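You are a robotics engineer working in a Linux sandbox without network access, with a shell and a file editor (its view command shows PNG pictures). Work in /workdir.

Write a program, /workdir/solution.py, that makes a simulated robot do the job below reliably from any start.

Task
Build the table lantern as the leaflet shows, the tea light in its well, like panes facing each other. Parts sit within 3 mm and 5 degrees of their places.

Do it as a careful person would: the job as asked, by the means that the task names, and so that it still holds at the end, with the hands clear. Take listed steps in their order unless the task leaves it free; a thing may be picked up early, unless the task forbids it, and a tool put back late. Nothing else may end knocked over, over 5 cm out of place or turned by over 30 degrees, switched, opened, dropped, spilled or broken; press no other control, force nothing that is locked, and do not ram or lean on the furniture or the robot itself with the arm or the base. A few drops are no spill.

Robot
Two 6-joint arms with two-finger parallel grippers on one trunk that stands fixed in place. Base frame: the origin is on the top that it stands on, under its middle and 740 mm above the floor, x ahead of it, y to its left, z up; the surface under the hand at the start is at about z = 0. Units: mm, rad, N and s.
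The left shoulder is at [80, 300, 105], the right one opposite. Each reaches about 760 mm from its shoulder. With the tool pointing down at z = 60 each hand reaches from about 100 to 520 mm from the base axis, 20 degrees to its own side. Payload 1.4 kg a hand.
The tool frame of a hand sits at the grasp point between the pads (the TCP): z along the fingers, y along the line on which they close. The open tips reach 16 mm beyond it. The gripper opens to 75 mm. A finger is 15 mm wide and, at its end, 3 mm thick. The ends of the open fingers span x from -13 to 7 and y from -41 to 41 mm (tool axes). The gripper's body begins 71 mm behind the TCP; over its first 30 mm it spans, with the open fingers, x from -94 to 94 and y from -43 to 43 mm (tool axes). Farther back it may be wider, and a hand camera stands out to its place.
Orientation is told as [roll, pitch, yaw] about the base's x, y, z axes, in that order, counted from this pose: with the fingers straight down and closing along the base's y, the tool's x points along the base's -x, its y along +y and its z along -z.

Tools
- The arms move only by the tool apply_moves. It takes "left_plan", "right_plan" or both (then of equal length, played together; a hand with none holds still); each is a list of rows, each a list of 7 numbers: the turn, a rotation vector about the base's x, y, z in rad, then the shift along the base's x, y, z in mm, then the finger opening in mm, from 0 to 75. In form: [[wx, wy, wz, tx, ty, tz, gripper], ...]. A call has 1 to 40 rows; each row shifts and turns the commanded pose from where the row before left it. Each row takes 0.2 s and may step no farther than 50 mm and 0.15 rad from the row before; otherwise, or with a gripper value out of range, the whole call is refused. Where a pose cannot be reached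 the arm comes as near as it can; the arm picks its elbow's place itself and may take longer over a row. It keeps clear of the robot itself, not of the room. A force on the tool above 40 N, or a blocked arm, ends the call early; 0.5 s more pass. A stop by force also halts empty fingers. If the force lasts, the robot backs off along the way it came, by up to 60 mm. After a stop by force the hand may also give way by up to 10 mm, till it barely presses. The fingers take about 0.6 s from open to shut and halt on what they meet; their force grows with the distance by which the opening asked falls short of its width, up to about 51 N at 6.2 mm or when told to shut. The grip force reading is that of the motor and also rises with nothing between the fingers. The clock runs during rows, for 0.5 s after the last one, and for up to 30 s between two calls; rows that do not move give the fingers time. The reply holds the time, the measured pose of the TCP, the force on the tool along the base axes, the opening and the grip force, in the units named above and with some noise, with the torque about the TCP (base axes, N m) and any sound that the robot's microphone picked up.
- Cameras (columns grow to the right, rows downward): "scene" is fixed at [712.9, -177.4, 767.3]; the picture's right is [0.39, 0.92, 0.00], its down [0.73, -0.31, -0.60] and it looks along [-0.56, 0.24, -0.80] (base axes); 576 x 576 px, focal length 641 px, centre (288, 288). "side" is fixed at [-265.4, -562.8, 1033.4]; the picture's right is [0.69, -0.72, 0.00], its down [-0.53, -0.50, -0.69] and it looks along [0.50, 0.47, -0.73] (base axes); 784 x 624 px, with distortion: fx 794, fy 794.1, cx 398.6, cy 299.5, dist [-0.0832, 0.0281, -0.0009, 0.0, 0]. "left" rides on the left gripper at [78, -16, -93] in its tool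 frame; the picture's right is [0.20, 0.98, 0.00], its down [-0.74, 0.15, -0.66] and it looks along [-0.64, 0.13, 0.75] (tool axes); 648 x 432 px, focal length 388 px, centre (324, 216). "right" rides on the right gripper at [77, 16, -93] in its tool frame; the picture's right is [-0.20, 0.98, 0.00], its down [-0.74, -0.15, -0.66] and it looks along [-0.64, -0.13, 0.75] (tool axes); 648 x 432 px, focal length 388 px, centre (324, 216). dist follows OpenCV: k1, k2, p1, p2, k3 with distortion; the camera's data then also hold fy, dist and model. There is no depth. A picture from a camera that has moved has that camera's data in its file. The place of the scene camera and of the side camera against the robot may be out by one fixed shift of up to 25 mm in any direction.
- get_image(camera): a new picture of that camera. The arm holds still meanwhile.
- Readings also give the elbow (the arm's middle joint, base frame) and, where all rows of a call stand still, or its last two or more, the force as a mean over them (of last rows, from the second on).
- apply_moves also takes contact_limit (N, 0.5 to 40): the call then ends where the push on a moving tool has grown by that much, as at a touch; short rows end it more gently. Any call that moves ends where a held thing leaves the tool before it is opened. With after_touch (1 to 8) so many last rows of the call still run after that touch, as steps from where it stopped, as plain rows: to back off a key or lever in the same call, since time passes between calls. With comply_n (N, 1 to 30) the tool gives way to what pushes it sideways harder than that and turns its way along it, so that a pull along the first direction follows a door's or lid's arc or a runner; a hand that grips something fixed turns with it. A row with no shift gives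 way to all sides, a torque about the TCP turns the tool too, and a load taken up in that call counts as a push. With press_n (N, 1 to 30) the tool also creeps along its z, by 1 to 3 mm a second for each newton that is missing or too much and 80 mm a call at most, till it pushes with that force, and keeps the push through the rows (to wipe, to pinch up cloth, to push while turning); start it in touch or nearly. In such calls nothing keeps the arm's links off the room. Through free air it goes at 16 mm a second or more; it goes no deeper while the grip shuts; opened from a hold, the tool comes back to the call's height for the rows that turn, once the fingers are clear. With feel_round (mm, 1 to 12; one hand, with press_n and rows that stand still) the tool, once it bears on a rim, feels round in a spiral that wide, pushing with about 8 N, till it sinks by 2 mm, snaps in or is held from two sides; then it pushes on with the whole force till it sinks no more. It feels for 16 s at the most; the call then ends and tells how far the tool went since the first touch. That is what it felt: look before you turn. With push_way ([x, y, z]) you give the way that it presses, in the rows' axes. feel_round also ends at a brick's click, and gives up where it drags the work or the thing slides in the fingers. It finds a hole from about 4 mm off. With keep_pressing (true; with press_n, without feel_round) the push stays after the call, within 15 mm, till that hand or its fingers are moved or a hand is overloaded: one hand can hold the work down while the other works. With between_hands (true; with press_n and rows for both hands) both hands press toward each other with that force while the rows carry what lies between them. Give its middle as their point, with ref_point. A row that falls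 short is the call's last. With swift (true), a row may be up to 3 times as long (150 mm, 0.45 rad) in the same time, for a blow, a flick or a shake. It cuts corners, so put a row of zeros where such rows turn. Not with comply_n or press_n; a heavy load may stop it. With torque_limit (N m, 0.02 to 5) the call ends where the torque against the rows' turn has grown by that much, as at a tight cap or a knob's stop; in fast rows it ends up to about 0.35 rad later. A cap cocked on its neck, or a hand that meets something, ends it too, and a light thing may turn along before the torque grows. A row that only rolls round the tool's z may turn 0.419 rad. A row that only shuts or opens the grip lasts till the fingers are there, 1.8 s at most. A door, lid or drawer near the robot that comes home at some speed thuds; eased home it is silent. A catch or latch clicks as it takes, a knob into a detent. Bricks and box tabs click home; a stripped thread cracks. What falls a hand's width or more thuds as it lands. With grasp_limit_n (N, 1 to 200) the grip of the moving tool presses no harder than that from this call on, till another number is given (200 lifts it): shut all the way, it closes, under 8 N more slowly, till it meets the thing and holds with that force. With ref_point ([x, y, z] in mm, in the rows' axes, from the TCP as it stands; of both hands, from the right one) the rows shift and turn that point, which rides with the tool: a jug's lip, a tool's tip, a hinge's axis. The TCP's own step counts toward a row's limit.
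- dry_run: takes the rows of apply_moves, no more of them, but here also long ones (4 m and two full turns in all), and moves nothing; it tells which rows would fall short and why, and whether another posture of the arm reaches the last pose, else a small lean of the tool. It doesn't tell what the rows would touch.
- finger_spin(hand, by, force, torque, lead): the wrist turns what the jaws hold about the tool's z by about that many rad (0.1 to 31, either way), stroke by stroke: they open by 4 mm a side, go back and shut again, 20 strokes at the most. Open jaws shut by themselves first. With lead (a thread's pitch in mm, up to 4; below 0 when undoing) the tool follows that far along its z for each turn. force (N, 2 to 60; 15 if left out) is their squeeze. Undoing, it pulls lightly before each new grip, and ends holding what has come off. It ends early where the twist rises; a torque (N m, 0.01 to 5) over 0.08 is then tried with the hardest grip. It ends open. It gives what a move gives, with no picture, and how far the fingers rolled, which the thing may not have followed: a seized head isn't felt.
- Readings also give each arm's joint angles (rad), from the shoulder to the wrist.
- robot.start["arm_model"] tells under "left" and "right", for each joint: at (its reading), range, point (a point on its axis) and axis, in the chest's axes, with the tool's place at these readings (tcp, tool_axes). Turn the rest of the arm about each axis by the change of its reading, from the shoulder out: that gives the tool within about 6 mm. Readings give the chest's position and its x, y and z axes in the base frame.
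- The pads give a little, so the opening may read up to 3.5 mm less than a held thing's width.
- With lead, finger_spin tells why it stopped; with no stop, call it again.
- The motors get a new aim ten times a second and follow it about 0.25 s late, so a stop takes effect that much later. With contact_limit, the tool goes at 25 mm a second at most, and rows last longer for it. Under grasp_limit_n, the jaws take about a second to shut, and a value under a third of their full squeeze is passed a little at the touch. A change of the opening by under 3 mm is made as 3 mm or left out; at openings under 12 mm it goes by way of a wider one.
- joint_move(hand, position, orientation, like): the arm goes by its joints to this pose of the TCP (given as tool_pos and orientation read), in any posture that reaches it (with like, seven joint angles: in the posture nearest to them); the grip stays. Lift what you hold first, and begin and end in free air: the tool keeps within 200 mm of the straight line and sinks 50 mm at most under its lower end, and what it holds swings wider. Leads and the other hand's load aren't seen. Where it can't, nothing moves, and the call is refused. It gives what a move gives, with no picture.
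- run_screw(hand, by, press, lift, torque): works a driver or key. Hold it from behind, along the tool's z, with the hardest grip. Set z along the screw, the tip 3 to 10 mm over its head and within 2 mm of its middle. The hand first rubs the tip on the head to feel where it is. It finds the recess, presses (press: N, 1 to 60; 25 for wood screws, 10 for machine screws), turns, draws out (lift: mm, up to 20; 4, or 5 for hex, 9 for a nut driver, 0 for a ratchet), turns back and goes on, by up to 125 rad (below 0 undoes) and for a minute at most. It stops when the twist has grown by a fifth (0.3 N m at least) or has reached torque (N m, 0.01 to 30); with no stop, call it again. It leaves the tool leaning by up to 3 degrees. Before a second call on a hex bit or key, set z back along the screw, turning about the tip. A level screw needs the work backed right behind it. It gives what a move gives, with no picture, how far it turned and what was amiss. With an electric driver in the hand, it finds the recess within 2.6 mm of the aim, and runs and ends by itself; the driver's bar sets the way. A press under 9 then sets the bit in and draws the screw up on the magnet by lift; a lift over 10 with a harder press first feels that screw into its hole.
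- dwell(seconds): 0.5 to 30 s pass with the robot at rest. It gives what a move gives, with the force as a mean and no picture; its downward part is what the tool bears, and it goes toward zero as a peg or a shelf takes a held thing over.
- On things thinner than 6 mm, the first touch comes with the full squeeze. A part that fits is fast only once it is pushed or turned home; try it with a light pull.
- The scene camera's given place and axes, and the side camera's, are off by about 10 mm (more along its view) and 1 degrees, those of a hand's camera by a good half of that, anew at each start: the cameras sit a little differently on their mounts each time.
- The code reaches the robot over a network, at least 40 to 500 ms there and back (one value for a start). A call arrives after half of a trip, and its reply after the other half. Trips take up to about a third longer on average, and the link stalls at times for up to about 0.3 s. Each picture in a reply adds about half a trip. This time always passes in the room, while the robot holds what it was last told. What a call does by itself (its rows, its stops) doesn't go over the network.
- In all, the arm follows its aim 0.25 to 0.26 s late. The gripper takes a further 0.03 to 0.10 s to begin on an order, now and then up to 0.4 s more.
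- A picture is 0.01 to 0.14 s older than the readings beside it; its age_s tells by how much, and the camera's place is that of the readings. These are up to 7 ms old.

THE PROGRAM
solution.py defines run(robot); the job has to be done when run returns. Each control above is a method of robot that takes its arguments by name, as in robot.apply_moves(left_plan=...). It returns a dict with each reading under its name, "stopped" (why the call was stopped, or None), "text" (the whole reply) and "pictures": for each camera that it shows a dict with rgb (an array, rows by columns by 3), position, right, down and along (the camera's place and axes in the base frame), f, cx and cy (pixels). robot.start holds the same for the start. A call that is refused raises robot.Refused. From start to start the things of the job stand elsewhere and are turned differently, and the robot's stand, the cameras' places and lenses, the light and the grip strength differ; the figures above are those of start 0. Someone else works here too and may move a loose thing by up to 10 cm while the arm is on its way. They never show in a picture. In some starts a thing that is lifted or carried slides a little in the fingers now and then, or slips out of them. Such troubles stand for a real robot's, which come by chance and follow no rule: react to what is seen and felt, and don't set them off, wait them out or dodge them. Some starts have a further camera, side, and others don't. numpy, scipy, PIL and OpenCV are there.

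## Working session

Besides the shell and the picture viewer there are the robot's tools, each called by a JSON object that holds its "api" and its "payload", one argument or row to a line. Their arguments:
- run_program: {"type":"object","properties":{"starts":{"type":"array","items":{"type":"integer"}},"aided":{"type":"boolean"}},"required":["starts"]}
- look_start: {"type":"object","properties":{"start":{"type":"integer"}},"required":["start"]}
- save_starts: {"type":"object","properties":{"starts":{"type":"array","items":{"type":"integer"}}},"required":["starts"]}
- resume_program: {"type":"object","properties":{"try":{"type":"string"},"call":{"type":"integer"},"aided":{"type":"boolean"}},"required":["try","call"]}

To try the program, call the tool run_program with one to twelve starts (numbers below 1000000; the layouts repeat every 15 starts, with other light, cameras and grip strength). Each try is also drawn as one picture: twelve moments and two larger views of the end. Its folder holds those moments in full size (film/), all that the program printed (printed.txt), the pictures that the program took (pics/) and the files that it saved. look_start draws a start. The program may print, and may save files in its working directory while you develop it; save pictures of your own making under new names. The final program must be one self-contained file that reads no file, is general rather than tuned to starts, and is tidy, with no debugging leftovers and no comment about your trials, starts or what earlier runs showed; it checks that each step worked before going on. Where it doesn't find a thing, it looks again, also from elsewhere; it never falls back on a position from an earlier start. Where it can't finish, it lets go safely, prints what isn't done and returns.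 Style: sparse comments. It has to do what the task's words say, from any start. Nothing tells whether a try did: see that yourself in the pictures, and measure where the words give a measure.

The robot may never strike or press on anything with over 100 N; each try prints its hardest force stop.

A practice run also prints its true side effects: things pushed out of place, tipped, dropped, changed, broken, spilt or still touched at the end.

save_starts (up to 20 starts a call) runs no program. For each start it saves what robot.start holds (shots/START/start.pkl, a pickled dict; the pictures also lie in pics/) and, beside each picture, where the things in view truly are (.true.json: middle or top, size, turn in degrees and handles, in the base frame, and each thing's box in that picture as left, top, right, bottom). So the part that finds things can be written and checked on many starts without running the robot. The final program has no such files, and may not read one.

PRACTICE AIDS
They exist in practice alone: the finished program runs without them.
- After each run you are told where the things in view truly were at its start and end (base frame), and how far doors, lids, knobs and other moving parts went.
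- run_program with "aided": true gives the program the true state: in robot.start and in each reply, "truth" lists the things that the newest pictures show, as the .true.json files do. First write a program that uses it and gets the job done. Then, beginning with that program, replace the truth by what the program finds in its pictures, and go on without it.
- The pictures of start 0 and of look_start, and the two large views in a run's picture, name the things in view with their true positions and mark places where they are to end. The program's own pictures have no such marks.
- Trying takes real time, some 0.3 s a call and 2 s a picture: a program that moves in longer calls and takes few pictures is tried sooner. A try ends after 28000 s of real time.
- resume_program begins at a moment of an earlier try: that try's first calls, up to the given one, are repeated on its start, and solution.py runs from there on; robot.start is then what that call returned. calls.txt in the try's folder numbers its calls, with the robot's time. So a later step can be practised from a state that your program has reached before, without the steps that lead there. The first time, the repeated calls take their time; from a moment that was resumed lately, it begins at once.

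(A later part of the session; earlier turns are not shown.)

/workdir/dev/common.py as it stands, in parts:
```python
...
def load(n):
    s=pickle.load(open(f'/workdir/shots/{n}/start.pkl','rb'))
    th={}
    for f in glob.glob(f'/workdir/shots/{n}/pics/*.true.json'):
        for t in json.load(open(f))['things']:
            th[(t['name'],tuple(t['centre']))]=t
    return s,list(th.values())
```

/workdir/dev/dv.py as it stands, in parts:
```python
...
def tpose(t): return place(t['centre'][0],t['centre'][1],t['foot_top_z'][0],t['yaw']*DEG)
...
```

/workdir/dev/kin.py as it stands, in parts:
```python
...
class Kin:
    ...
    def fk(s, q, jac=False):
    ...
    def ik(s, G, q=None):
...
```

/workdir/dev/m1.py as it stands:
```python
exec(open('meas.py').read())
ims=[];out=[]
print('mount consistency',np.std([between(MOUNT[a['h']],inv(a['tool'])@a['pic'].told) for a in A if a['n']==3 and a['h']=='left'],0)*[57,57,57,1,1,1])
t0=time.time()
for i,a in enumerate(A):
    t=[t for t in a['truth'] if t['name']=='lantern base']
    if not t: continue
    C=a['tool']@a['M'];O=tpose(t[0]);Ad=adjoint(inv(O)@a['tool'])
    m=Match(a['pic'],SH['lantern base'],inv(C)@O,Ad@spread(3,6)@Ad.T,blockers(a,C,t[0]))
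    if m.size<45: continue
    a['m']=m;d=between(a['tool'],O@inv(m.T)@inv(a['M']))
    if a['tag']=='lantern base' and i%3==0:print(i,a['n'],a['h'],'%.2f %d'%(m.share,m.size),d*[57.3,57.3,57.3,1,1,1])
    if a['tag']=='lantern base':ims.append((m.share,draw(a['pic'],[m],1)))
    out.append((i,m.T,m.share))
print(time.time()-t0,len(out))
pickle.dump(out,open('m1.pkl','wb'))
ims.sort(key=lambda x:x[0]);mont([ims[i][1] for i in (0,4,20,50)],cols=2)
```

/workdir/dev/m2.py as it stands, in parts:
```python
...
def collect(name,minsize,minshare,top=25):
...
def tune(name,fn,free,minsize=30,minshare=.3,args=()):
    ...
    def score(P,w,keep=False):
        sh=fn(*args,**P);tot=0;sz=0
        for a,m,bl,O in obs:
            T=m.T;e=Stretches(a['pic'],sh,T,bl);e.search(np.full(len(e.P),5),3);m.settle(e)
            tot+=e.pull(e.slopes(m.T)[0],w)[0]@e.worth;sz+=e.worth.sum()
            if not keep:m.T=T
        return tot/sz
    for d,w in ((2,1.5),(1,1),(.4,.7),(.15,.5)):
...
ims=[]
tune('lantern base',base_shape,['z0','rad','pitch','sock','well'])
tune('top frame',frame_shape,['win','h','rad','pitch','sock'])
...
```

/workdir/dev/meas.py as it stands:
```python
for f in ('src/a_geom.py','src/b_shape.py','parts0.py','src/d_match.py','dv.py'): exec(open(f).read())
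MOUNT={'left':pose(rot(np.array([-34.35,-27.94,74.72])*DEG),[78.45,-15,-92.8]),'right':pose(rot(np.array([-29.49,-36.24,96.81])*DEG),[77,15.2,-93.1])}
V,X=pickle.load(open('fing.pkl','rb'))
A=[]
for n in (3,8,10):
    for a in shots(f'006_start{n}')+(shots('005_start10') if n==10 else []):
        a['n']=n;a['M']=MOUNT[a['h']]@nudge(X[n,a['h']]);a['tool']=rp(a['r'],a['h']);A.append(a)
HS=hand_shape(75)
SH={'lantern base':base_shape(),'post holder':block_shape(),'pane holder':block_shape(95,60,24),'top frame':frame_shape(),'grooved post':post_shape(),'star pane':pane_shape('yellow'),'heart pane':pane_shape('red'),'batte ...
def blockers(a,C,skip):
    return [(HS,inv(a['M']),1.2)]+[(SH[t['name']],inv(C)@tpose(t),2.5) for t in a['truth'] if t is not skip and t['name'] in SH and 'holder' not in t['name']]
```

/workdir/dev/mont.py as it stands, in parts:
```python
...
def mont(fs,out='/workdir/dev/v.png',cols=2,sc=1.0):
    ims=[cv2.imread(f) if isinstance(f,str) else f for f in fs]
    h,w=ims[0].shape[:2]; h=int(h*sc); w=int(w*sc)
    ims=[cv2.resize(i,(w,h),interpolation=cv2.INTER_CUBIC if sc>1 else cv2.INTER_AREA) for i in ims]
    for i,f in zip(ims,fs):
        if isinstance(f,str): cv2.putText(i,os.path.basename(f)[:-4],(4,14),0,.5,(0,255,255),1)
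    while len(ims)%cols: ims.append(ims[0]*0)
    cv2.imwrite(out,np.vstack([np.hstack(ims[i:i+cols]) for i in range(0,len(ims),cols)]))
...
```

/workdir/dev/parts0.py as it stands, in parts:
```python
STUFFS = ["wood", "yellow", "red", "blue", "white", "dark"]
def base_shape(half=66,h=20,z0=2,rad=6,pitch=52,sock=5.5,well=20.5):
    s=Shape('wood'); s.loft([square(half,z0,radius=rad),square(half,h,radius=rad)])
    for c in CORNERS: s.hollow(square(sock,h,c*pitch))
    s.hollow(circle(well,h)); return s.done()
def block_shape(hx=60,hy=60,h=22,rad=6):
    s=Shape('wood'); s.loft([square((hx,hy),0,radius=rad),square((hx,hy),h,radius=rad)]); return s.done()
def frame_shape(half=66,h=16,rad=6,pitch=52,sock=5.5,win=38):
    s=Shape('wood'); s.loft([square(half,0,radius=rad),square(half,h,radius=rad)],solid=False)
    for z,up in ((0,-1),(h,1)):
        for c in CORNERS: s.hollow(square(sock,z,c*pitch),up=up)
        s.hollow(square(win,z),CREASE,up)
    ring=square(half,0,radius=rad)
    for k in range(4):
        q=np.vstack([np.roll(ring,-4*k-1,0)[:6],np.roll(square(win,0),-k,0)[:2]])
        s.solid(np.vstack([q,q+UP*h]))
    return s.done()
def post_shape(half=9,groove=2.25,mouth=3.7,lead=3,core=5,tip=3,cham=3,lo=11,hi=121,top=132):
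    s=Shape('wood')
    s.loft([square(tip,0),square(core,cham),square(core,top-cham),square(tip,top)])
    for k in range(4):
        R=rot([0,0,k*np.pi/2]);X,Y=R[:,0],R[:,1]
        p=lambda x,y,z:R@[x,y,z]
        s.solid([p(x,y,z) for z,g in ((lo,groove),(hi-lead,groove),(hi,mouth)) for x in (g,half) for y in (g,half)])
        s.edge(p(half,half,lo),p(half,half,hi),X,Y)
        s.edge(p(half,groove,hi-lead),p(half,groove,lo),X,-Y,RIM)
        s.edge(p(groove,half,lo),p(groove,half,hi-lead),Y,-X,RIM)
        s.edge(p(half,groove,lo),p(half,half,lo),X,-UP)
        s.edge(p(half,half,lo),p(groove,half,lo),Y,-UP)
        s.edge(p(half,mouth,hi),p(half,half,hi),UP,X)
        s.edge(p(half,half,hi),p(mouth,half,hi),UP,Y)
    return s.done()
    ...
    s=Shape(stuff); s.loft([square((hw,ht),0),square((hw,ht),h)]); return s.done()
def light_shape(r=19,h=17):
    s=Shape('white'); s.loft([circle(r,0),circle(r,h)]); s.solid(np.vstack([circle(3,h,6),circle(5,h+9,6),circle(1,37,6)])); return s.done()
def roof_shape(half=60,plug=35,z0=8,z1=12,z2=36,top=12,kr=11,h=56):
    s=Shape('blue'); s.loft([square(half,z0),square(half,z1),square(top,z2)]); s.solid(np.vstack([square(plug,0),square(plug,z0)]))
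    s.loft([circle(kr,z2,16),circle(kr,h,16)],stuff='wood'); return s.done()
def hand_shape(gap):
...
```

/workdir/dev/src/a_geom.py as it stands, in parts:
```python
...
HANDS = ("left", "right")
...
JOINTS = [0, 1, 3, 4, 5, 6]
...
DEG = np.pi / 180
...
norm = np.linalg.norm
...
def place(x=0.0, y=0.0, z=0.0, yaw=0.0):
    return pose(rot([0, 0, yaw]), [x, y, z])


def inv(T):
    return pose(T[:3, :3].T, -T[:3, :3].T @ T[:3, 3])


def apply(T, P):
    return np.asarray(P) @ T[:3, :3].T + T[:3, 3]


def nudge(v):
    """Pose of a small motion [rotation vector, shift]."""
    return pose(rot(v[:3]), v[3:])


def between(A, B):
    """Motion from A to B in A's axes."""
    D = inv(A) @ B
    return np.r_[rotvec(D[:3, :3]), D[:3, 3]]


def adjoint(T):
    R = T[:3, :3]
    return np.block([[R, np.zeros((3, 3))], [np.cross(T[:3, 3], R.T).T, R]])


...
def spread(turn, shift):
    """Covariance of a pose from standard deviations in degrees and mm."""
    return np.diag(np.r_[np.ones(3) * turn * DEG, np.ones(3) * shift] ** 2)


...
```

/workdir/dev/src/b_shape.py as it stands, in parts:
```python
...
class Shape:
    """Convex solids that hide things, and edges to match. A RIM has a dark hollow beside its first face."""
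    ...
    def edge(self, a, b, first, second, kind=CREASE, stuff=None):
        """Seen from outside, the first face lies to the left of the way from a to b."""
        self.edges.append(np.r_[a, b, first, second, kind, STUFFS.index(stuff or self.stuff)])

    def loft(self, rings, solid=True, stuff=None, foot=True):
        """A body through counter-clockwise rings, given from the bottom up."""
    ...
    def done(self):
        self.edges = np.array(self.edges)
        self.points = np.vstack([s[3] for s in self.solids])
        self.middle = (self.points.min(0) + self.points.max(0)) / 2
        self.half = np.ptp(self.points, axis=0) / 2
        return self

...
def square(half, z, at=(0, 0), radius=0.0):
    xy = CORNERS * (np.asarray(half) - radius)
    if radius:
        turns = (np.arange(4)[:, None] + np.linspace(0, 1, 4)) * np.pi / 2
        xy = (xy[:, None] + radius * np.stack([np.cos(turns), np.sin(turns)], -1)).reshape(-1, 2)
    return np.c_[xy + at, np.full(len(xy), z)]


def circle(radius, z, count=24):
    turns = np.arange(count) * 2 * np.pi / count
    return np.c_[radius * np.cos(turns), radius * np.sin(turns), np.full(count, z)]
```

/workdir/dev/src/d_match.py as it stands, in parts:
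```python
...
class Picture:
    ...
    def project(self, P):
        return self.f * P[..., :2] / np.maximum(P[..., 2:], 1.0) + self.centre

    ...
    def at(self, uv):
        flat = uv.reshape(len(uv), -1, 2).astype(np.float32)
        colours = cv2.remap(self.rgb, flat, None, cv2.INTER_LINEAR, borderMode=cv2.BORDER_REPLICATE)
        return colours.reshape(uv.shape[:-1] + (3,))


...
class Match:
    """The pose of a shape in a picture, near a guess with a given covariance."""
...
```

View /workdir/dev/v.png

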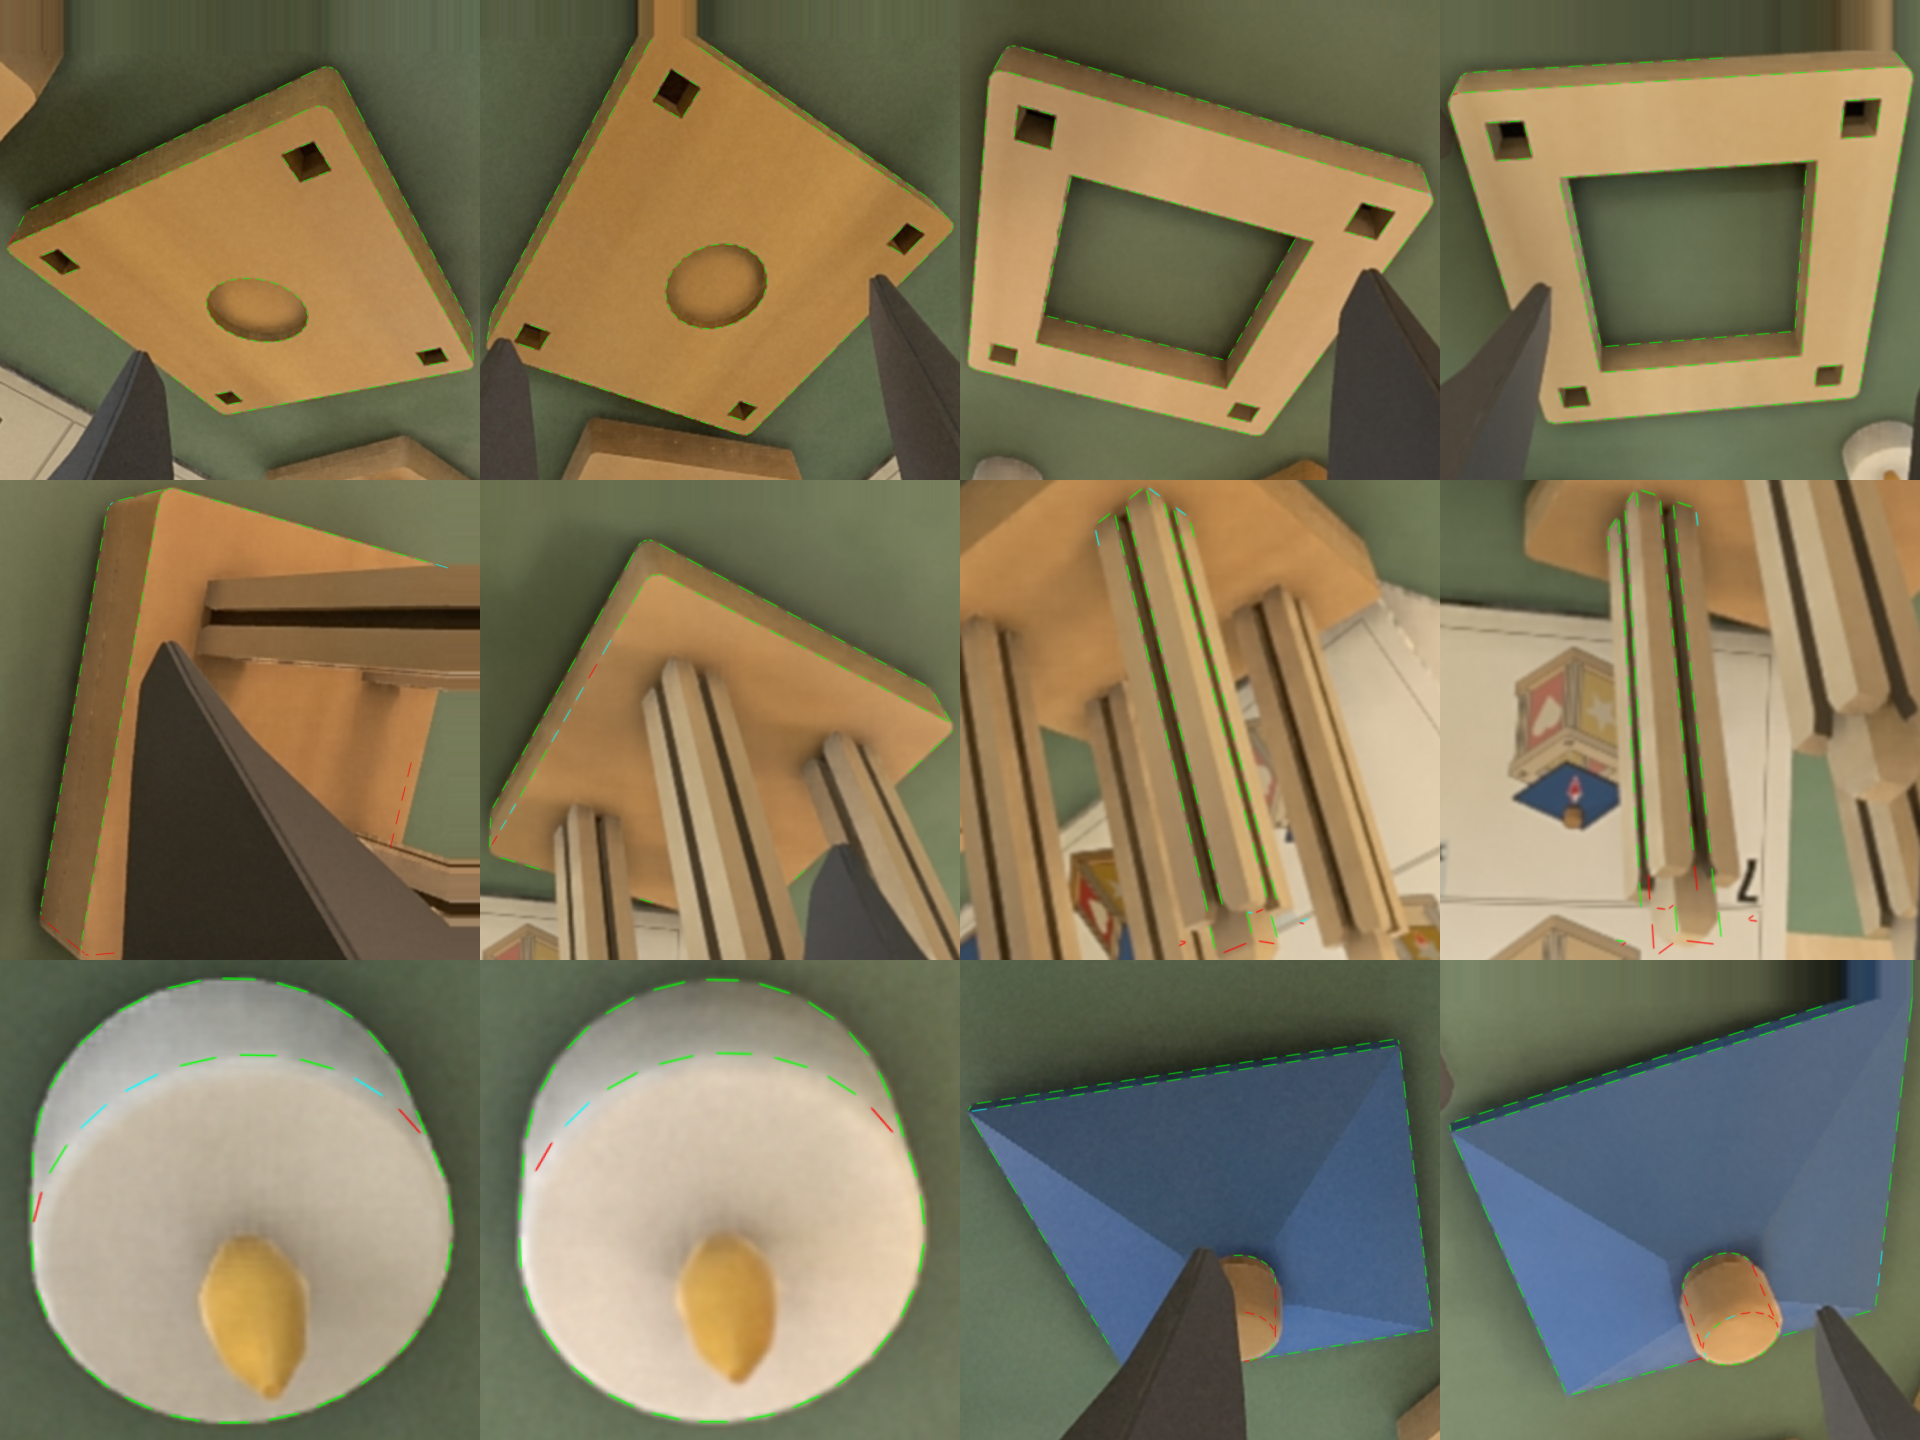

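```bash
cd /workdir/dev; python3 - <<'E'
s=open('parts0.py').read()
s=s.replace('z0=2,rad=6,pitch=52,sock=5.5,well=20.5','z0=2.2,rad=4,pitch=52,sock=5.25,well=19.8').replace('h=16,rad=6,pitch=52,sock=5.5,win=38','h=16,rad=4,pitch=52,sock=5.5,win=40')
s=s.replace('h=22,rad=6','h=22,rad=4,z0=2').replace('square((hx,hy),0,','square((hx,hy),z0,').replace('r=19,h=17','r=19,h=16.2').replace('groove=2.25,mouth=3.7,lead=3,core=5,tip=3,cham=3,lo=11,hi=121','groove=2,mouth=3.5,lead=3,core=5,tip=3,cham=3,lo=11,hi=122')
s=s.replace('z2=36,top=12,kr=11,h=56','z2=34,top=15,kr=11,kr2=12,zk=40,h=56').replace("[circle(kr,z2,16),circle(kr,h,16)]","[circle(kr,z2,20),circle(kr2,zk,20),circle(kr2,h-2,20),circle(kr2-1.5,h,20)]")
open('parts0.py','w').write(s)
s=open('m2.py').read()
s=s[:s.index("tune('lantern base'")].replace('return tot/sz','return (tot-.5*sz)/len(obs)')
s+='''
for n in ('lantern base','top frame','post holder'):collect(n,30,.3)
tune('grooved post',post_shape,['groove','lo','hi','core','tip','cham'],25,.3)
tune('lantern roof',roof_shape,['z0','z1','kr2','z2','top','kr','zk'],20,.2)
SH['pane holder']=block_shape(95,60,24)
tune('pane holder',lambda h=24,rad=4,z0=2:block_shape(95,60,h,rad,z0),['z0','rad'],20)
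for name in ('star pane','heart pane'):
    obs=collect(name,12,.5,100);best=[]
    for a,m,bl,O in obs:
        e=inv(m.T)[:3,3]-[0,0,54];g=np.stack(np.meshgrid(np.arange(-60,60,.25),[np.sign(e[1])*1.5],np.arange(114,-6,-.25)),-1)[0].transpose(1,0,2)
        best.append((m.support*abs(e[1])/norm(e),a['pic'].at(a['pic'].project(apply(m.T,g)))[...,::-1].astype('uint8')))
    im=max(best,key=lambda b:b[0])[1].copy()
    for x in range(-40,41,10):
        for z in range(0,109,10): cv2.circle(im,((x+60)*4,(114-z)*4),1,(0,0,0))
    ims.append(im)
mont(ims,cols=4)
'''
open('m2.py','w').write(s)
E
python3 m1.py | tail -1; python3 m2.py
cat > m3.py <<'E'
exec(open('meas.py').read())
from kin import Kin
from scipy.optimize import least_squares
out=pickle.load(open('m1.pkl','rb'))
for n in (3,8,10):
  for h in HANDS:
    D=[(A[i],T) for i,T,sh in out if A[i]['n']==n and A[i]['h']==h and sh>.75 and A[i]['tag'] in('lantern base','pic ')]
    K=Kin(D[0][0]['start']['arm_model'][h],np.array(D[0][0]['start']['chest position']))
    print(n,h,len(D))
    for a,T in D[:8]+D[14:24]:
        O=tpose([t for t in a['truth'] if t['name']=='lantern base'][0])
        q=K.ik(a['tool'],np.array(a['r'][h+'_joint angles'])[JOINTS])[0]
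        q2=K.ik(O@inv(T)@inv(a['M']),q)[0]
        if (n,h) in((8,'right'),(10,'right')):print(q,np.sign(q-np.array(a['prev'][h+'_joint angles'])[JOINTS]),(q2-q)/DEG)
    E=np.array([K.ik(tpose([t for t in a['truth'] if t['name']=='lantern base'][0])@inv(T)@inv(a['M']))[0]-K.ik(a['tool'])[0] for a,T in D[:14]])/DEG
    print('   mean',E.mean(0),'sd',E.std(0))
E
python3 m3.py
```

```text
3.3720436096191406 130
grooved post 25 {'half': 9, 'groove': 1.85, 'mouth': 3.5, 'lead': 3, 'core': 5, 'tip': 3, 'cham': 2.85, 'lo': 9.4, 'hi': 121, 'top': 132} 21.11
lantern roof 25 {'half': 60, 'plug': 35, 'z0': 8.3, 'z1': 12.4, 'z2': 32.4, 'top': 14, 'kr': 11, 'kr2': 13, 'zk': 38.55, 'h': 56} 14.83
pane holder 25 {'h': 24, 'rad': 3.85, 'z0': 2.15} 16.02
3 left 14
   mean [-1.23  1.22 -1.07  2.16  0.13  0.19] sd [0.38 0.33 0.72 0.56 0.31 0.29]
3 right 14
   mean [ 1.34 -0.33  0.29 -0.64  2.78  2.19] sd [0.15 0.19 0.16 0.21 0.14 0.1 ]
8 left 14
   mean [ 1.67 -0.1   0.14 -1.02  2.32 -1.97] sd [0.22 0.39 0.39 0.45 0.22 0.23]
8 right 14
[ 0.93 -0.15  1.92  1.    1.84  0.56] [ 1.  1.  1. -1.  1.  1.] [-1.14  1.67 -0.42  1.77  1.1  -1.06]
[ 0.74  0.42  1.26  1.38  1.47 -1.96] [-1.  1. -1.  1. -1. -1.] [-0.19  2.3  -2.33  3.22  1.79  0.02]
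[ 0.73  0.09  1.54  1.2   1.64 -0.69] [-1. -1.  1. -1.  1.  1.] [-0.24  1.98 -1.2   2.4   1.38 -0.35]
[0.68 0.15 1.63 1.05 1.48 1.22] [-1.  1.  1. -1. -1.  1.] [-0.35  2.05 -1.57  2.83  1.6  -0.41]
[1.01 0.04 1.66 1.19 1.85 1.04] [ 1. -1.  1.  1.  1. -1.] [-1.04  1.65 -0.39  1.91  1.25 -0.85]
[ 0.95  0.05  1.95  0.74  1.71 -0.96] [-1.  1.  1. -1. -1. -1.] [-0.87  1.85 -0.78  2.2   1.22 -0.92]
[1.02 0.3  1.49 1.2  1.89 1.69] [ 1.  1. -1.  1.  1.  1.] [-0.97  1.66 -0.93  2.31  1.46 -0.72]
[0.81 0.31 1.35 1.31 1.62 1.76] [-1.  1. -1.  1. -1.  1.] [-0.47  1.99 -1.52  2.73  1.55 -0.48]
   mean [-0.68  1.97 -1.3   2.49  1.41 -0.6 ] sd [0.4  0.33 0.86 0.67 0.27 0.45]
10 left 14
   mean [ 0.34  1.82 -1.6   1.67  2.   -4.48] sd [0.39 0.23 0.61 0.48 0.18 0.38]
10 right 34
[0.79 0.58 1.27 1.18 1.67 1.29] [ 1.  1. -1. -1.  1.  1.] [-0.4  -0.2   0.76 -0.07 -0.17  2.49]
[ 1.28 -0.08  2.08  0.74  2.08 -0.28] [ 1. -1.  1. -1.  1. -1.] [-0.13 -0.29  0.89  0.18 -0.14  2.62]
[0.91 0.19 1.51 1.3  1.76 0.62] [-1.  1. -1.  1. -1.  1.] [ 0.1  -0.36  0.79  0.04 -0.01  2.62]
[ 0.84  0.48  1.18  1.45  1.66 -0.28] [-1.  1. -1.  1. -1. -1.] [ 0.06 -0.17  0.59  0.08 -0.04  2.71]
[1.18 0.1  1.76 0.9  2.03 1.11] [ 1. -1.  1. -1.  1.  1.] [-0.17 -0.37  1.14 -0.02 -0.24  2.43]
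[ 0.55  0.53  1.21  1.42  1.04 -0.42] [-1.  1. -1.  1. -1. -1.] [-0.11  0.04  0.05  0.32  0.16  2.59]
[1.09 0.2  1.55 1.16 1.79 0.81] [ 1. -1.  1. -1.  1.  1.] [-0.09 -0.12  0.81  0.22 -0.04  2.75]
[1.05 0.33 1.71 0.8  2.07 0.63] [-1.  1.  1. -1.  1. -1.] [-0.07 -0.26  0.98 -0.22 -0.22  2.37]
[0.84 0.42 1.39 1.17 1.57 0.05] [-1. -1. -1.  1.  1.  1.] [ 0.02 -0.09  0.64  0.17 -0.05  2.59]
[0.83 0.4  1.37 1.19 1.58 0.05] [ 1.  1.  1. -1. -1. -1.] [-0.3  -0.21  0.64  0.18  0.07  2.61]
[0.84 0.43 1.38 1.19 1.59 0.06] [-1. -1. -1. -1. -1. -1.] [ 0.03 -0.12  0.7   0.15  0.06  2.64]
[0.84 0.42 1.37 1.19 1.58 0.04] [-1. -1.  1. -1. -1.  1.] [ 0.03 -0.2   0.77  0.09  0.03  2.57]
[0.84 0.42 1.38 1.18 1.59 0.06] [ 1. -1. -1.  1. -1. -1.] [-0.3  -0.04  0.57  0.24  0.09  2.66]
[0.84 0.39 1.38 1.18 1.57 0.05] [-1.  1.  1. -1.  1. -1.] [ 0.06 -0.2   0.63  0.23  0.05  2.69]
[0.84 0.4  1.37 1.18 1.58 0.05] [1. 1. 1. 1. 1. 1.] [-0.31 -0.18  0.64  0.15 -0.05  2.6 ]
[0.84 0.4  1.36 1.19 1.58 0.06] [ 1.  1.  1. -1. -1. -1.] [-0.26 -0.1   0.52  0.31  0.05  2.68]
[0.84 0.43 1.38 1.18 1.58 0.06] [ 1. -1. -1.  1.  1. -1.] [-0.32 -0.14  0.71  0.15 -0.07  2.64]
[0.85 0.43 1.37 1.19 1.59 0.06] [-1. -1.  1. -1. -1. -1.] [ 0.02 -0.15  0.77  0.06  0.09  2.68]
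   mean [-0.13 -0.23  0.76  0.11 -0.05  2.58] sd [0.16 0.1  0.24 0.17 0.12 0.15]
```

View /workdir/dev/v.png

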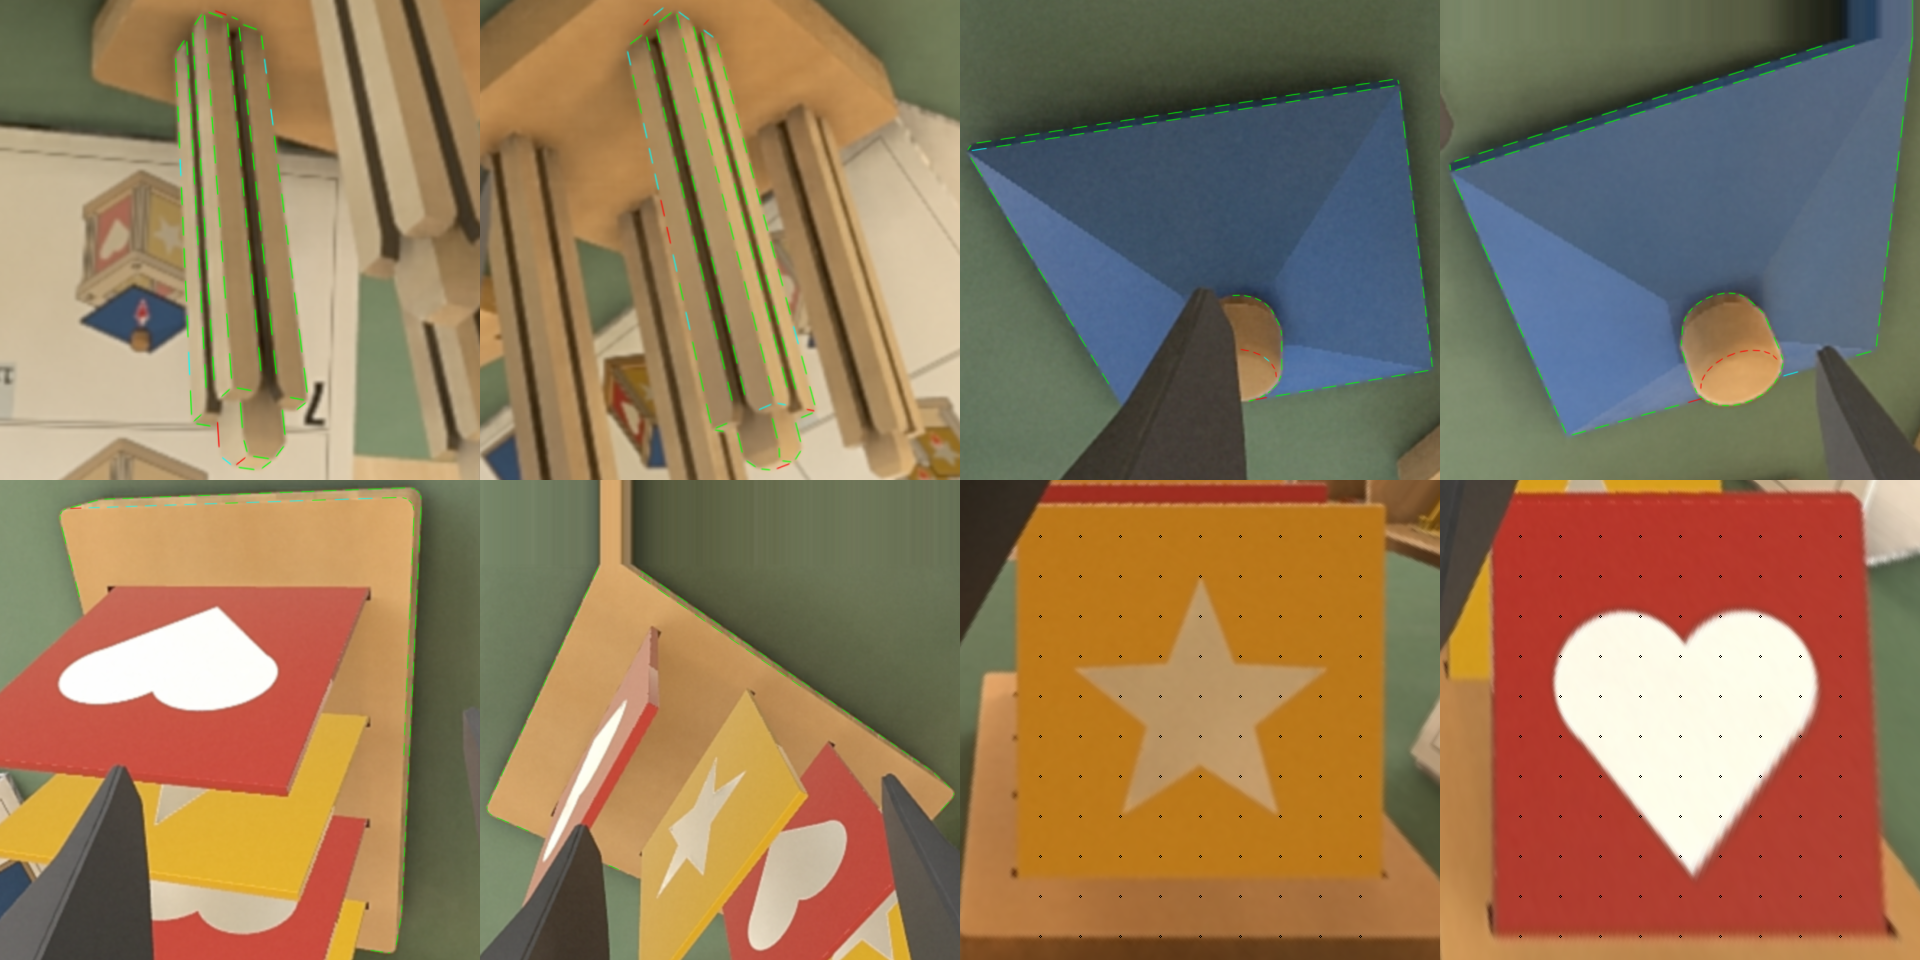

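```bash
cd /workdir/dev; cat > m3.py <<'E'
exec(open('meas.py').read())
from kin import Kin
from scipy.optimize import least_squares
D={}
for a in A:
    if a['run'].startswith('005'):continue
    for t in a['truth']:
        if t['name'] not in('lantern base','top frame','post holder','pane holder'): continue
        t0=[u for u in a['start']['truth'] if u['name']==t['name']][0]
        if t0['centre']!=t['centre']:continue
        C=a['tool']@a['M'];O=tpose(t);Ad=adjoint(inv(O)@a['tool'])
        m=Match(a['pic'],SH[t['name']],inv(C)@O,Ad@spread(3,6)@Ad.T,blockers(a,C,t))
        if m.size>45 and m.share>.8: D.setdefault((a['n'],a['h']),[]).append((a,m,O,t['name']))
names=['lantern base','top frame','post holder','pane holder']
sig=dict(off=[2*DEG]*6,bt=[15]*3,br=[1*DEG]*2,tt=[8]*3,tr=[1*DEG]*3,sag=[1*DEG]*3,lash=[.3*DEG]*6,gain=[.02]*6,obj=[.3*DEG,.3,.3]*4)
for (n,h),d in D.items():
    K=Kin(d[0][0]['start']['arm_model'][h],np.array(d[0][0]['start']['chest position']))
    pre=[]
    for a,m,O,nm in d:
        q=K.ik(a['tool'],np.array(a['r'][h+'_joint angles'])[JOINTS])[0];T,J,P=K.fk(q,True)
        sg=np.tanh((q-np.array(a['prev'][h+'_joint angles'])[JOINTS])/.01)
        r=lambda p:np.hypot(*(p-P[0])[:2]);hd=r(apply(T,[-44,0,-130]));rr=np.array([(P[i]-P[0])[:2]@(P[3]-P[0])[:2]/r(P[3]) for i in (1,2,3)])
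        g=np.array([1.5*(rr[1]-rr[0])+(rr[2]-rr[0])+1.2*(hd-rr[0]),(rr[2]-rr[1])+1.2*(hd-rr[1]),5*(hd-rr[2])])/800
        W=np.linalg.cholesky(np.linalg.inv(np.linalg.inv(m.info)+spread(.1,.5))).T
        pre.append((q,sg,g,W))
    print(n,h,len(d))
    for use in ('off','off bt','off tt tr','off bt lash','off bt lash sag','off bt lash tt tr','off bt lash gain','off bt lash br','off bt lash sag tt tr br'):
        ks=use.split()+['obj'];sd=np.concatenate([sig[k] for k in ks])
        def unpack(x):
            p={k:np.zeros(len(v)) for k,v in sig.items()};p.update(zip(ks,np.split(x*sd,np.cumsum([len(sig[k]) for k in ks])[:-1])));return p
        def res(x,raw=False):
            p=unpack(x);r=[]
            for (a,m,O,nm),(q,sg,g,W) in zip(d,pre):
                o=p['obj'].reshape(4,3)[names.index(nm)]
                C=nudge(np.r_[p['br'],0,p['bt']])@K.fk(q+p['off']-p['lash']*sg+p['gain']*(q-K.at)+np.r_[0,p['sag']*g,0,0])@nudge(np.r_[p['tr'],p['tt']])@a['M']
                e=between(m.T,inv(C)@O@place(o[1],o[2],0,o[0]));r.append(e if raw else W@e)
            return np.array(r) if raw else np.r_[np.ravel(r),x]
        o=least_squares(res,np.zeros(len(sd)),max_nfev=6);e=res(o.x,True)
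        print('  %-26s chi %.2f'%(use,np.sqrt(2*o.cost/e.size)),'rms',np.sqrt((e**2).mean(0))*[57,57,57,1,1,1])
        if use=='off bt lash sag':
            p=unpack(o.x);print('       ',*[f"{k}{p[k]/(1 if k in('bt','tt') else DEG)}" for k in ks[:-1]])
E
python3 m3.py
```

```text
3 left 29
  off                        chi 2.54 rms [0.24 0.24 0.13 1.81 1.38 0.92]
  off bt                     chi 1.50 rms [0.24 0.22 0.13 0.97 0.81 0.79]
  off tt tr                  chi 2.30 rms [0.19 0.23 0.13 1.63 1.34 0.94]
  off bt lash                chi 1.29 rms [0.22 0.22 0.08 0.67 0.78 0.66]
  off bt lash sag            chi 1.26 rms [0.21 0.23 0.08 0.67 0.78 0.59]
        off[-0.01 -0.23  1.09  2.22  0.19  1.15] bt[ 9.61  0.84 -0.8 ] lash[0.11 0.11 0.01 0.08 0.05 0.03] sag[ 0.19 -1.19  0.39]
  off bt lash tt tr          chi 1.05 rms [0.18 0.21 0.07 0.53 0.54 0.64]
  off bt lash gain           chi 1.21 rms [0.2  0.22 0.08 0.61 0.8  0.54]
  off bt lash br             chi 0.86 rms [0.13 0.14 0.07 0.46 0.59 0.38]
  off bt lash sag tt tr br   chi 0.61 rms [0.1  0.11 0.07 0.38 0.36 0.3 ]
3 right 25
  off                        chi 1.60 rms [0.17 0.19 0.13 0.91 0.76 1.16]
  off bt                     chi 1.32 rms [0.17 0.17 0.12 0.67 0.7  1.  ]
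  off tt tr                  chi 1.37 rms [0.15 0.18 0.13 0.67 0.71 0.96]
  off bt lash                chi 1.05 rms [0.14 0.16 0.07 0.62 0.66 0.8 ]
  off bt lash sag            chi 0.92 rms [0.12 0.1  0.07 0.47 0.68 0.71]
        off[ 0.69 -0.6   0.16 -1.28  2.6   1.61] bt[-3.3   1.87  2.3 ] lash[ 0.1   0.03 -0.06 -0.01  0.11  0.05] sag[0.45 0.63 0.43]
  off bt lash tt tr          chi 0.93 rms [0.13 0.15 0.08 0.5  0.51 0.77]
  off bt lash gain           chi 0.75 rms [0.11 0.08 0.07 0.45 0.49 0.67]
  off bt lash br             chi 0.97 rms [0.12 0.16 0.06 0.64 0.59 0.76]
  off bt lash sag tt tr br   chi 0.71 rms [0.1  0.11 0.06 0.47 0.44 0.56]
8 left 24
  off                        chi 1.80 rms [0.17 0.2  0.15 1.09 0.86 0.82]
  off bt                     chi 1.34 rms [0.15 0.16 0.14 0.83 0.66 0.8 ]
  off tt tr                  chi 1.58 rms [0.16 0.18 0.12 0.94 0.72 0.76]
  off bt lash                chi 1.13 rms [0.15 0.14 0.11 0.52 0.59 0.69]
  off bt lash sag            chi 1.01 rms [0.11 0.14 0.1  0.55 0.46 0.57]
        off[ 0.26 -0.59  0.7  -1.44  1.93 -3.38] bt[-6.2  -5.55  0.57] lash[ 0.12  0.07 -0.03  0.01  0.11  0.03] sag[ 0.38 -0.49  0.86]
  off bt lash tt tr          chi 0.90 rms [0.12 0.12 0.1  0.39 0.29 0.63]
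  off bt lash gain           chi 0.99 rms [0.1  0.15 0.11 0.54 0.45 0.56]
  off bt lash br             chi 0.84 rms [0.14 0.1  0.05 0.37 0.48 0.42]
  off bt lash sag tt tr br   chi 0.54 rms [0.08 0.06 0.05 0.27 0.25 0.29]
8 right 21
  off                        chi 3.97 rms [0.6  0.19 0.18 2.37 2.2  2.85]
  off bt                     chi 2.87 rms [0.64 0.21 0.19 1.25 1.11 2.59]
  off tt tr                  chi 3.76 rms [0.56 0.25 0.17 2.37 2.07 2.76]
  off bt lash                chi 2.71 rms [0.64 0.22 0.13 1.1  0.93 2.57]
  off bt lash sag            chi 2.63 rms [0.52 0.21 0.12 1.08 1.   2.5 ]
        off[ 0.79  0.28 -1.37  2.27  1.53  0.32] bt[13.51 -0.61  0.23] lash[ 0.15 -0.01  0.07 -0.03  0.1   0.07] sag[0.1  2.65 1.39]
  off bt lash tt tr          chi 2.58 rms [0.58 0.24 0.12 1.14 0.94 2.46]
  off bt lash gain           chi 2.62 rms [0.56 0.22 0.13 1.04 0.89 2.52]
  off bt lash br             chi 1.88 rms [0.35 0.21 0.11 0.91 0.74 1.8 ]
  off bt lash sag tt tr br   chi 1.81 rms [0.3  0.2  0.1  0.86 0.75 1.74]
10 left 21
  off                        chi 2.86 rms [0.21 0.23 0.12 1.81 1.39 1.97]
  off bt                     chi 1.59 rms [0.23 0.19 0.11 0.96 0.67 0.9 ]
  off tt tr                  chi 2.32 rms [0.17 0.23 0.1  1.35 1.03 1.86]
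  off bt lash                chi 1.42 rms [0.21 0.18 0.12 0.76 0.66 0.79]
  off bt lash sag            chi 1.23 rms [0.17 0.14 0.12 0.69 0.58 0.66]
        off[ 0.04 -0.47  0.35  1.83  1.91 -4.85] bt[ 5.36 -7.32 -2.62] lash[ 0.09  0.12 -0.11 -0.07  0.05  0.05] sag[ 0.44 -0.36  1.24]
  off bt lash tt tr          chi 1.16 rms [0.15 0.15 0.1  0.5  0.51 0.81]
  off bt lash gain           chi 1.27 rms [0.18 0.16 0.12 0.64 0.58 0.69]
  off bt lash br             chi 0.99 rms [0.13 0.13 0.07 0.54 0.51 0.45]
  off bt lash sag tt tr br   chi 0.54 rms [0.08 0.04 0.06 0.21 0.25 0.28]
10 right 20
  off                        chi 1.96 rms [0.23 0.21 0.15 1.15 1.19 1.16]
  off bt                     chi 1.88 rms [0.24 0.2  0.15 1.13 1.15 1.07]
  off tt tr                  chi 1.70 rms [0.22 0.2  0.17 0.9  0.89 0.99]
  off bt lash                chi 1.58 rms [0.21 0.2  0.09 0.87 0.94 0.95]
  off bt lash sag            chi 1.15 rms [0.12 0.13 0.09 0.53 0.6  0.72]
        off[-0.19  0.03 -2.48 -0.31 -0.2   2.5 ] bt[-1.24 -2.05  1.32] lash[ 0.14  0.09  0.03 -0.1   0.07  0.03] sag[0.31 3.86 2.07]
  off bt lash tt tr          chi 1.40 rms [0.2  0.2  0.11 0.68 0.68 0.85]
  off bt lash gain           chi 1.39 rms [0.17 0.21 0.11 0.76 0.66 0.97]
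  off bt lash br             chi 0.74 rms [0.11 0.09 0.07 0.51 0.39 0.28]
  off bt lash sag tt tr br   chi 0.55 rms [0.08 0.07 0.07 0.24 0.32 0.2 ]
```

```bash
cd /workdir/dev; python3 - <<'E'
s=open('m2.py').read()
s=s[:s.index("tune('grooved post'")]
s+='''
def blockers(a,C,skip):
    return [(HS,inv(a['M']),1.2)]+[(SH[t['name']],inv(C)@tpose(t),2.5) for t in a['truth'] if t is not skip and t['name'] in SH]
def printed(stuff,xz):
    s=Shape(stuff); s.loft([square((46,1.5),0),square((46,1.5),108)])
    for side in (-1,1):
        P=np.c_[xz[:,0]*side,np.full(len(xz),1.5*side),xz[:,1]]
        for a,b in zip(P,np.roll(P,-1,0)): s.edge(a,b,[0,side,0],[0,side,0],PRINT)
    return s.done()
def star(zc=57,ro=33,ri=14.3):
    t=np.pi/2+np.arange(10)*np.pi/5;r=np.tile([ro,ri],5);return printed('yellow',np.c_[r*np.cos(t),zc+r*np.sin(t)])
def heart(cx=14,zc=66,r=17,zt=22,low=45):
    t=np.linspace(-low*DEG,np.pi-np.arccos(cx/r),10);h=np.c_[cx+r*np.cos(t),zc+r*np.sin(t)]
    return printed('red',np.vstack([[0,zt],h,h[-2::-1]*[-1,1]]))
SH['pane holder']=block_shape(95,60,24)
for a,m,bl,O in collect('pane holder',30,.7,100):
    if 'C' not in a:a['C']=O@inv(m.T)
tune('star pane',star,['zc','ro','ri'],20,.6)
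tune('heart pane',heart,['zc','zt','cx','r','low'],20,.6)
tune('heart pane',heart,['zc','zt','cx','r','low'],30,.6)
mont(ims,cols=3)
'''
open('m4.py','w').write(s)
s=open('m3.py').read()
s=s.replace("for use in ('off','off bt','off tt tr','off bt lash','off bt lash sag','off bt lash tt tr','off bt lash gain','off bt lash br','off bt lash sag tt tr br')","for use in ('off bt lash sag tt tr br','off bt lash sag tt tr br gain')").replace("use=='off bt lash sag'","use=='off bt lash sag tt tr br'").replace("q=K.ik(a['tool'],","q=K.ik(a['pic'].told@inv(MOUNT[h]),")
open('m5.py','w').write(s)
E
python3 m4.py; python3 m5.py
```

```text
star pane 25 {'zc': 56.45, 'ro': 34.15, 'ri': 14.3} 10.72
heart pane 21 {'cx': 14.85, 'zc': 66.4, 'r': 17, 'zt': 23.95, 'low': 34.2} 10.7
heart pane 21 {'cx': 14.85, 'zc': 66.85, 'r': 17, 'zt': 25.85, 'low': 29.45} 11.93
3 left 29
  off bt lash sag tt tr br   chi 0.55 rms [0.09 0.09 0.06 0.32 0.35 0.3 ]
        off[-0.01  0.16 -0.25  2.58 -0.18  1.  ] bt[11.02  1.95 -5.54] lash[0.14 0.04 0.01 0.04 0.11 0.04] sag[0.18 0.07 0.32] tt[-0.62 -0.31 -1.66] tr[-0.11  0.   -0.25] br[ 0.07 -0.64]
  off bt lash sag tt tr br gain chi 0.49 rms [0.07 0.08 0.06 0.33 0.35 0.25]
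3 right 25
  off bt lash sag tt tr br   chi 0.72 rms [0.09 0.11 0.05 0.46 0.52 0.54]
        off[ 0.69 -0.6  -0.81 -1.05  2.36  1.37] bt[-1.81  1.39 -1.89] lash[0.11 0.04 0.05 0.09 0.07 0.03] sag[0.4  1.76 0.04] tt[-0.2   0.08 -1.93] tr[0.07 0.03 0.34] br[-0.16 -0.29]
  off bt lash sag tt tr br gain chi 0.56 rms [0.09 0.09 0.06 0.49 0.45 0.44]
8 left 24
  off bt lash sag tt tr br   chi 0.39 rms [0.05 0.05 0.03 0.2  0.16 0.18]
        off[ 0.3  -0.05  0.38 -1.43  1.32 -2.46] bt[-4.05 -4.1  -1.39] lash[0.13 0.03 0.01 0.   0.1  0.02] sag[ 0.3  -0.06  0.7 ] tt[-0.39  0.53 -0.85] tr[-0.12  0.03  0.61] br[ 0.13 -0.65]
  off bt lash sag tt tr br gain chi 0.35 rms [0.04 0.05 0.03 0.17 0.14 0.18]
8 right 21
  off bt lash sag tt tr br   chi 1.77 rms [0.26 0.18 0.11 0.83 0.66 1.78]
        off[ 0.62 -0.05  0.11  2.76  0.59  0.41] bt[14.52 -3.87 -6.26] lash[ 0.16 -0.    0.    0.01  0.07  0.06] sag[ 0.31 -0.06  1.01] tt[ 0.15 -0.2   0.67] tr[0.06 0.04 0.1 ] br[-0.87 -0.65]
  off bt lash sag tt tr br gain chi 1.74 rms [0.27 0.17 0.1  0.85 0.64 1.73]
10 left 21
  off bt lash sag tt tr br   chi 0.50 rms [0.07 0.05 0.05 0.21 0.3  0.23]
        off[ 0.13  0.18 -0.27  1.97  1.11 -3.69] bt[ 8.97 -5.39 -5.83] lash[0.16 0.04 0.03 0.01 0.17 0.06] sag[0.31 0.42 0.91] tt[-0.96  0.98 -1.21] tr[-0.1   0.02  0.91] br[ 0.13 -1.  ]
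  off bt lash sag tt tr br gain chi 0.44 rms [0.05 0.03 0.04 0.17 0.3  0.2 ]
10 right 20
  off bt lash sag tt tr br   chi 0.45 rms [0.07 0.06 0.06 0.25 0.2  0.17]
        off[-0.05 -0.02 -0.32  0.23 -0.79  2.23] bt[ 2.23 -4.14 -5.23] lash[ 0.16  0.04  0.02 -0.01  0.06  0.03] sag[0.25 0.54 0.81] tt[-0.17  0.31 -1.86] tr[-0.01  0.03  0.55] br[-0.48 -0.56]
  off bt lash sag tt tr br gain chi 0.40 rms [0.04 0.05 0.05 0.25 0.17 0.14]
```

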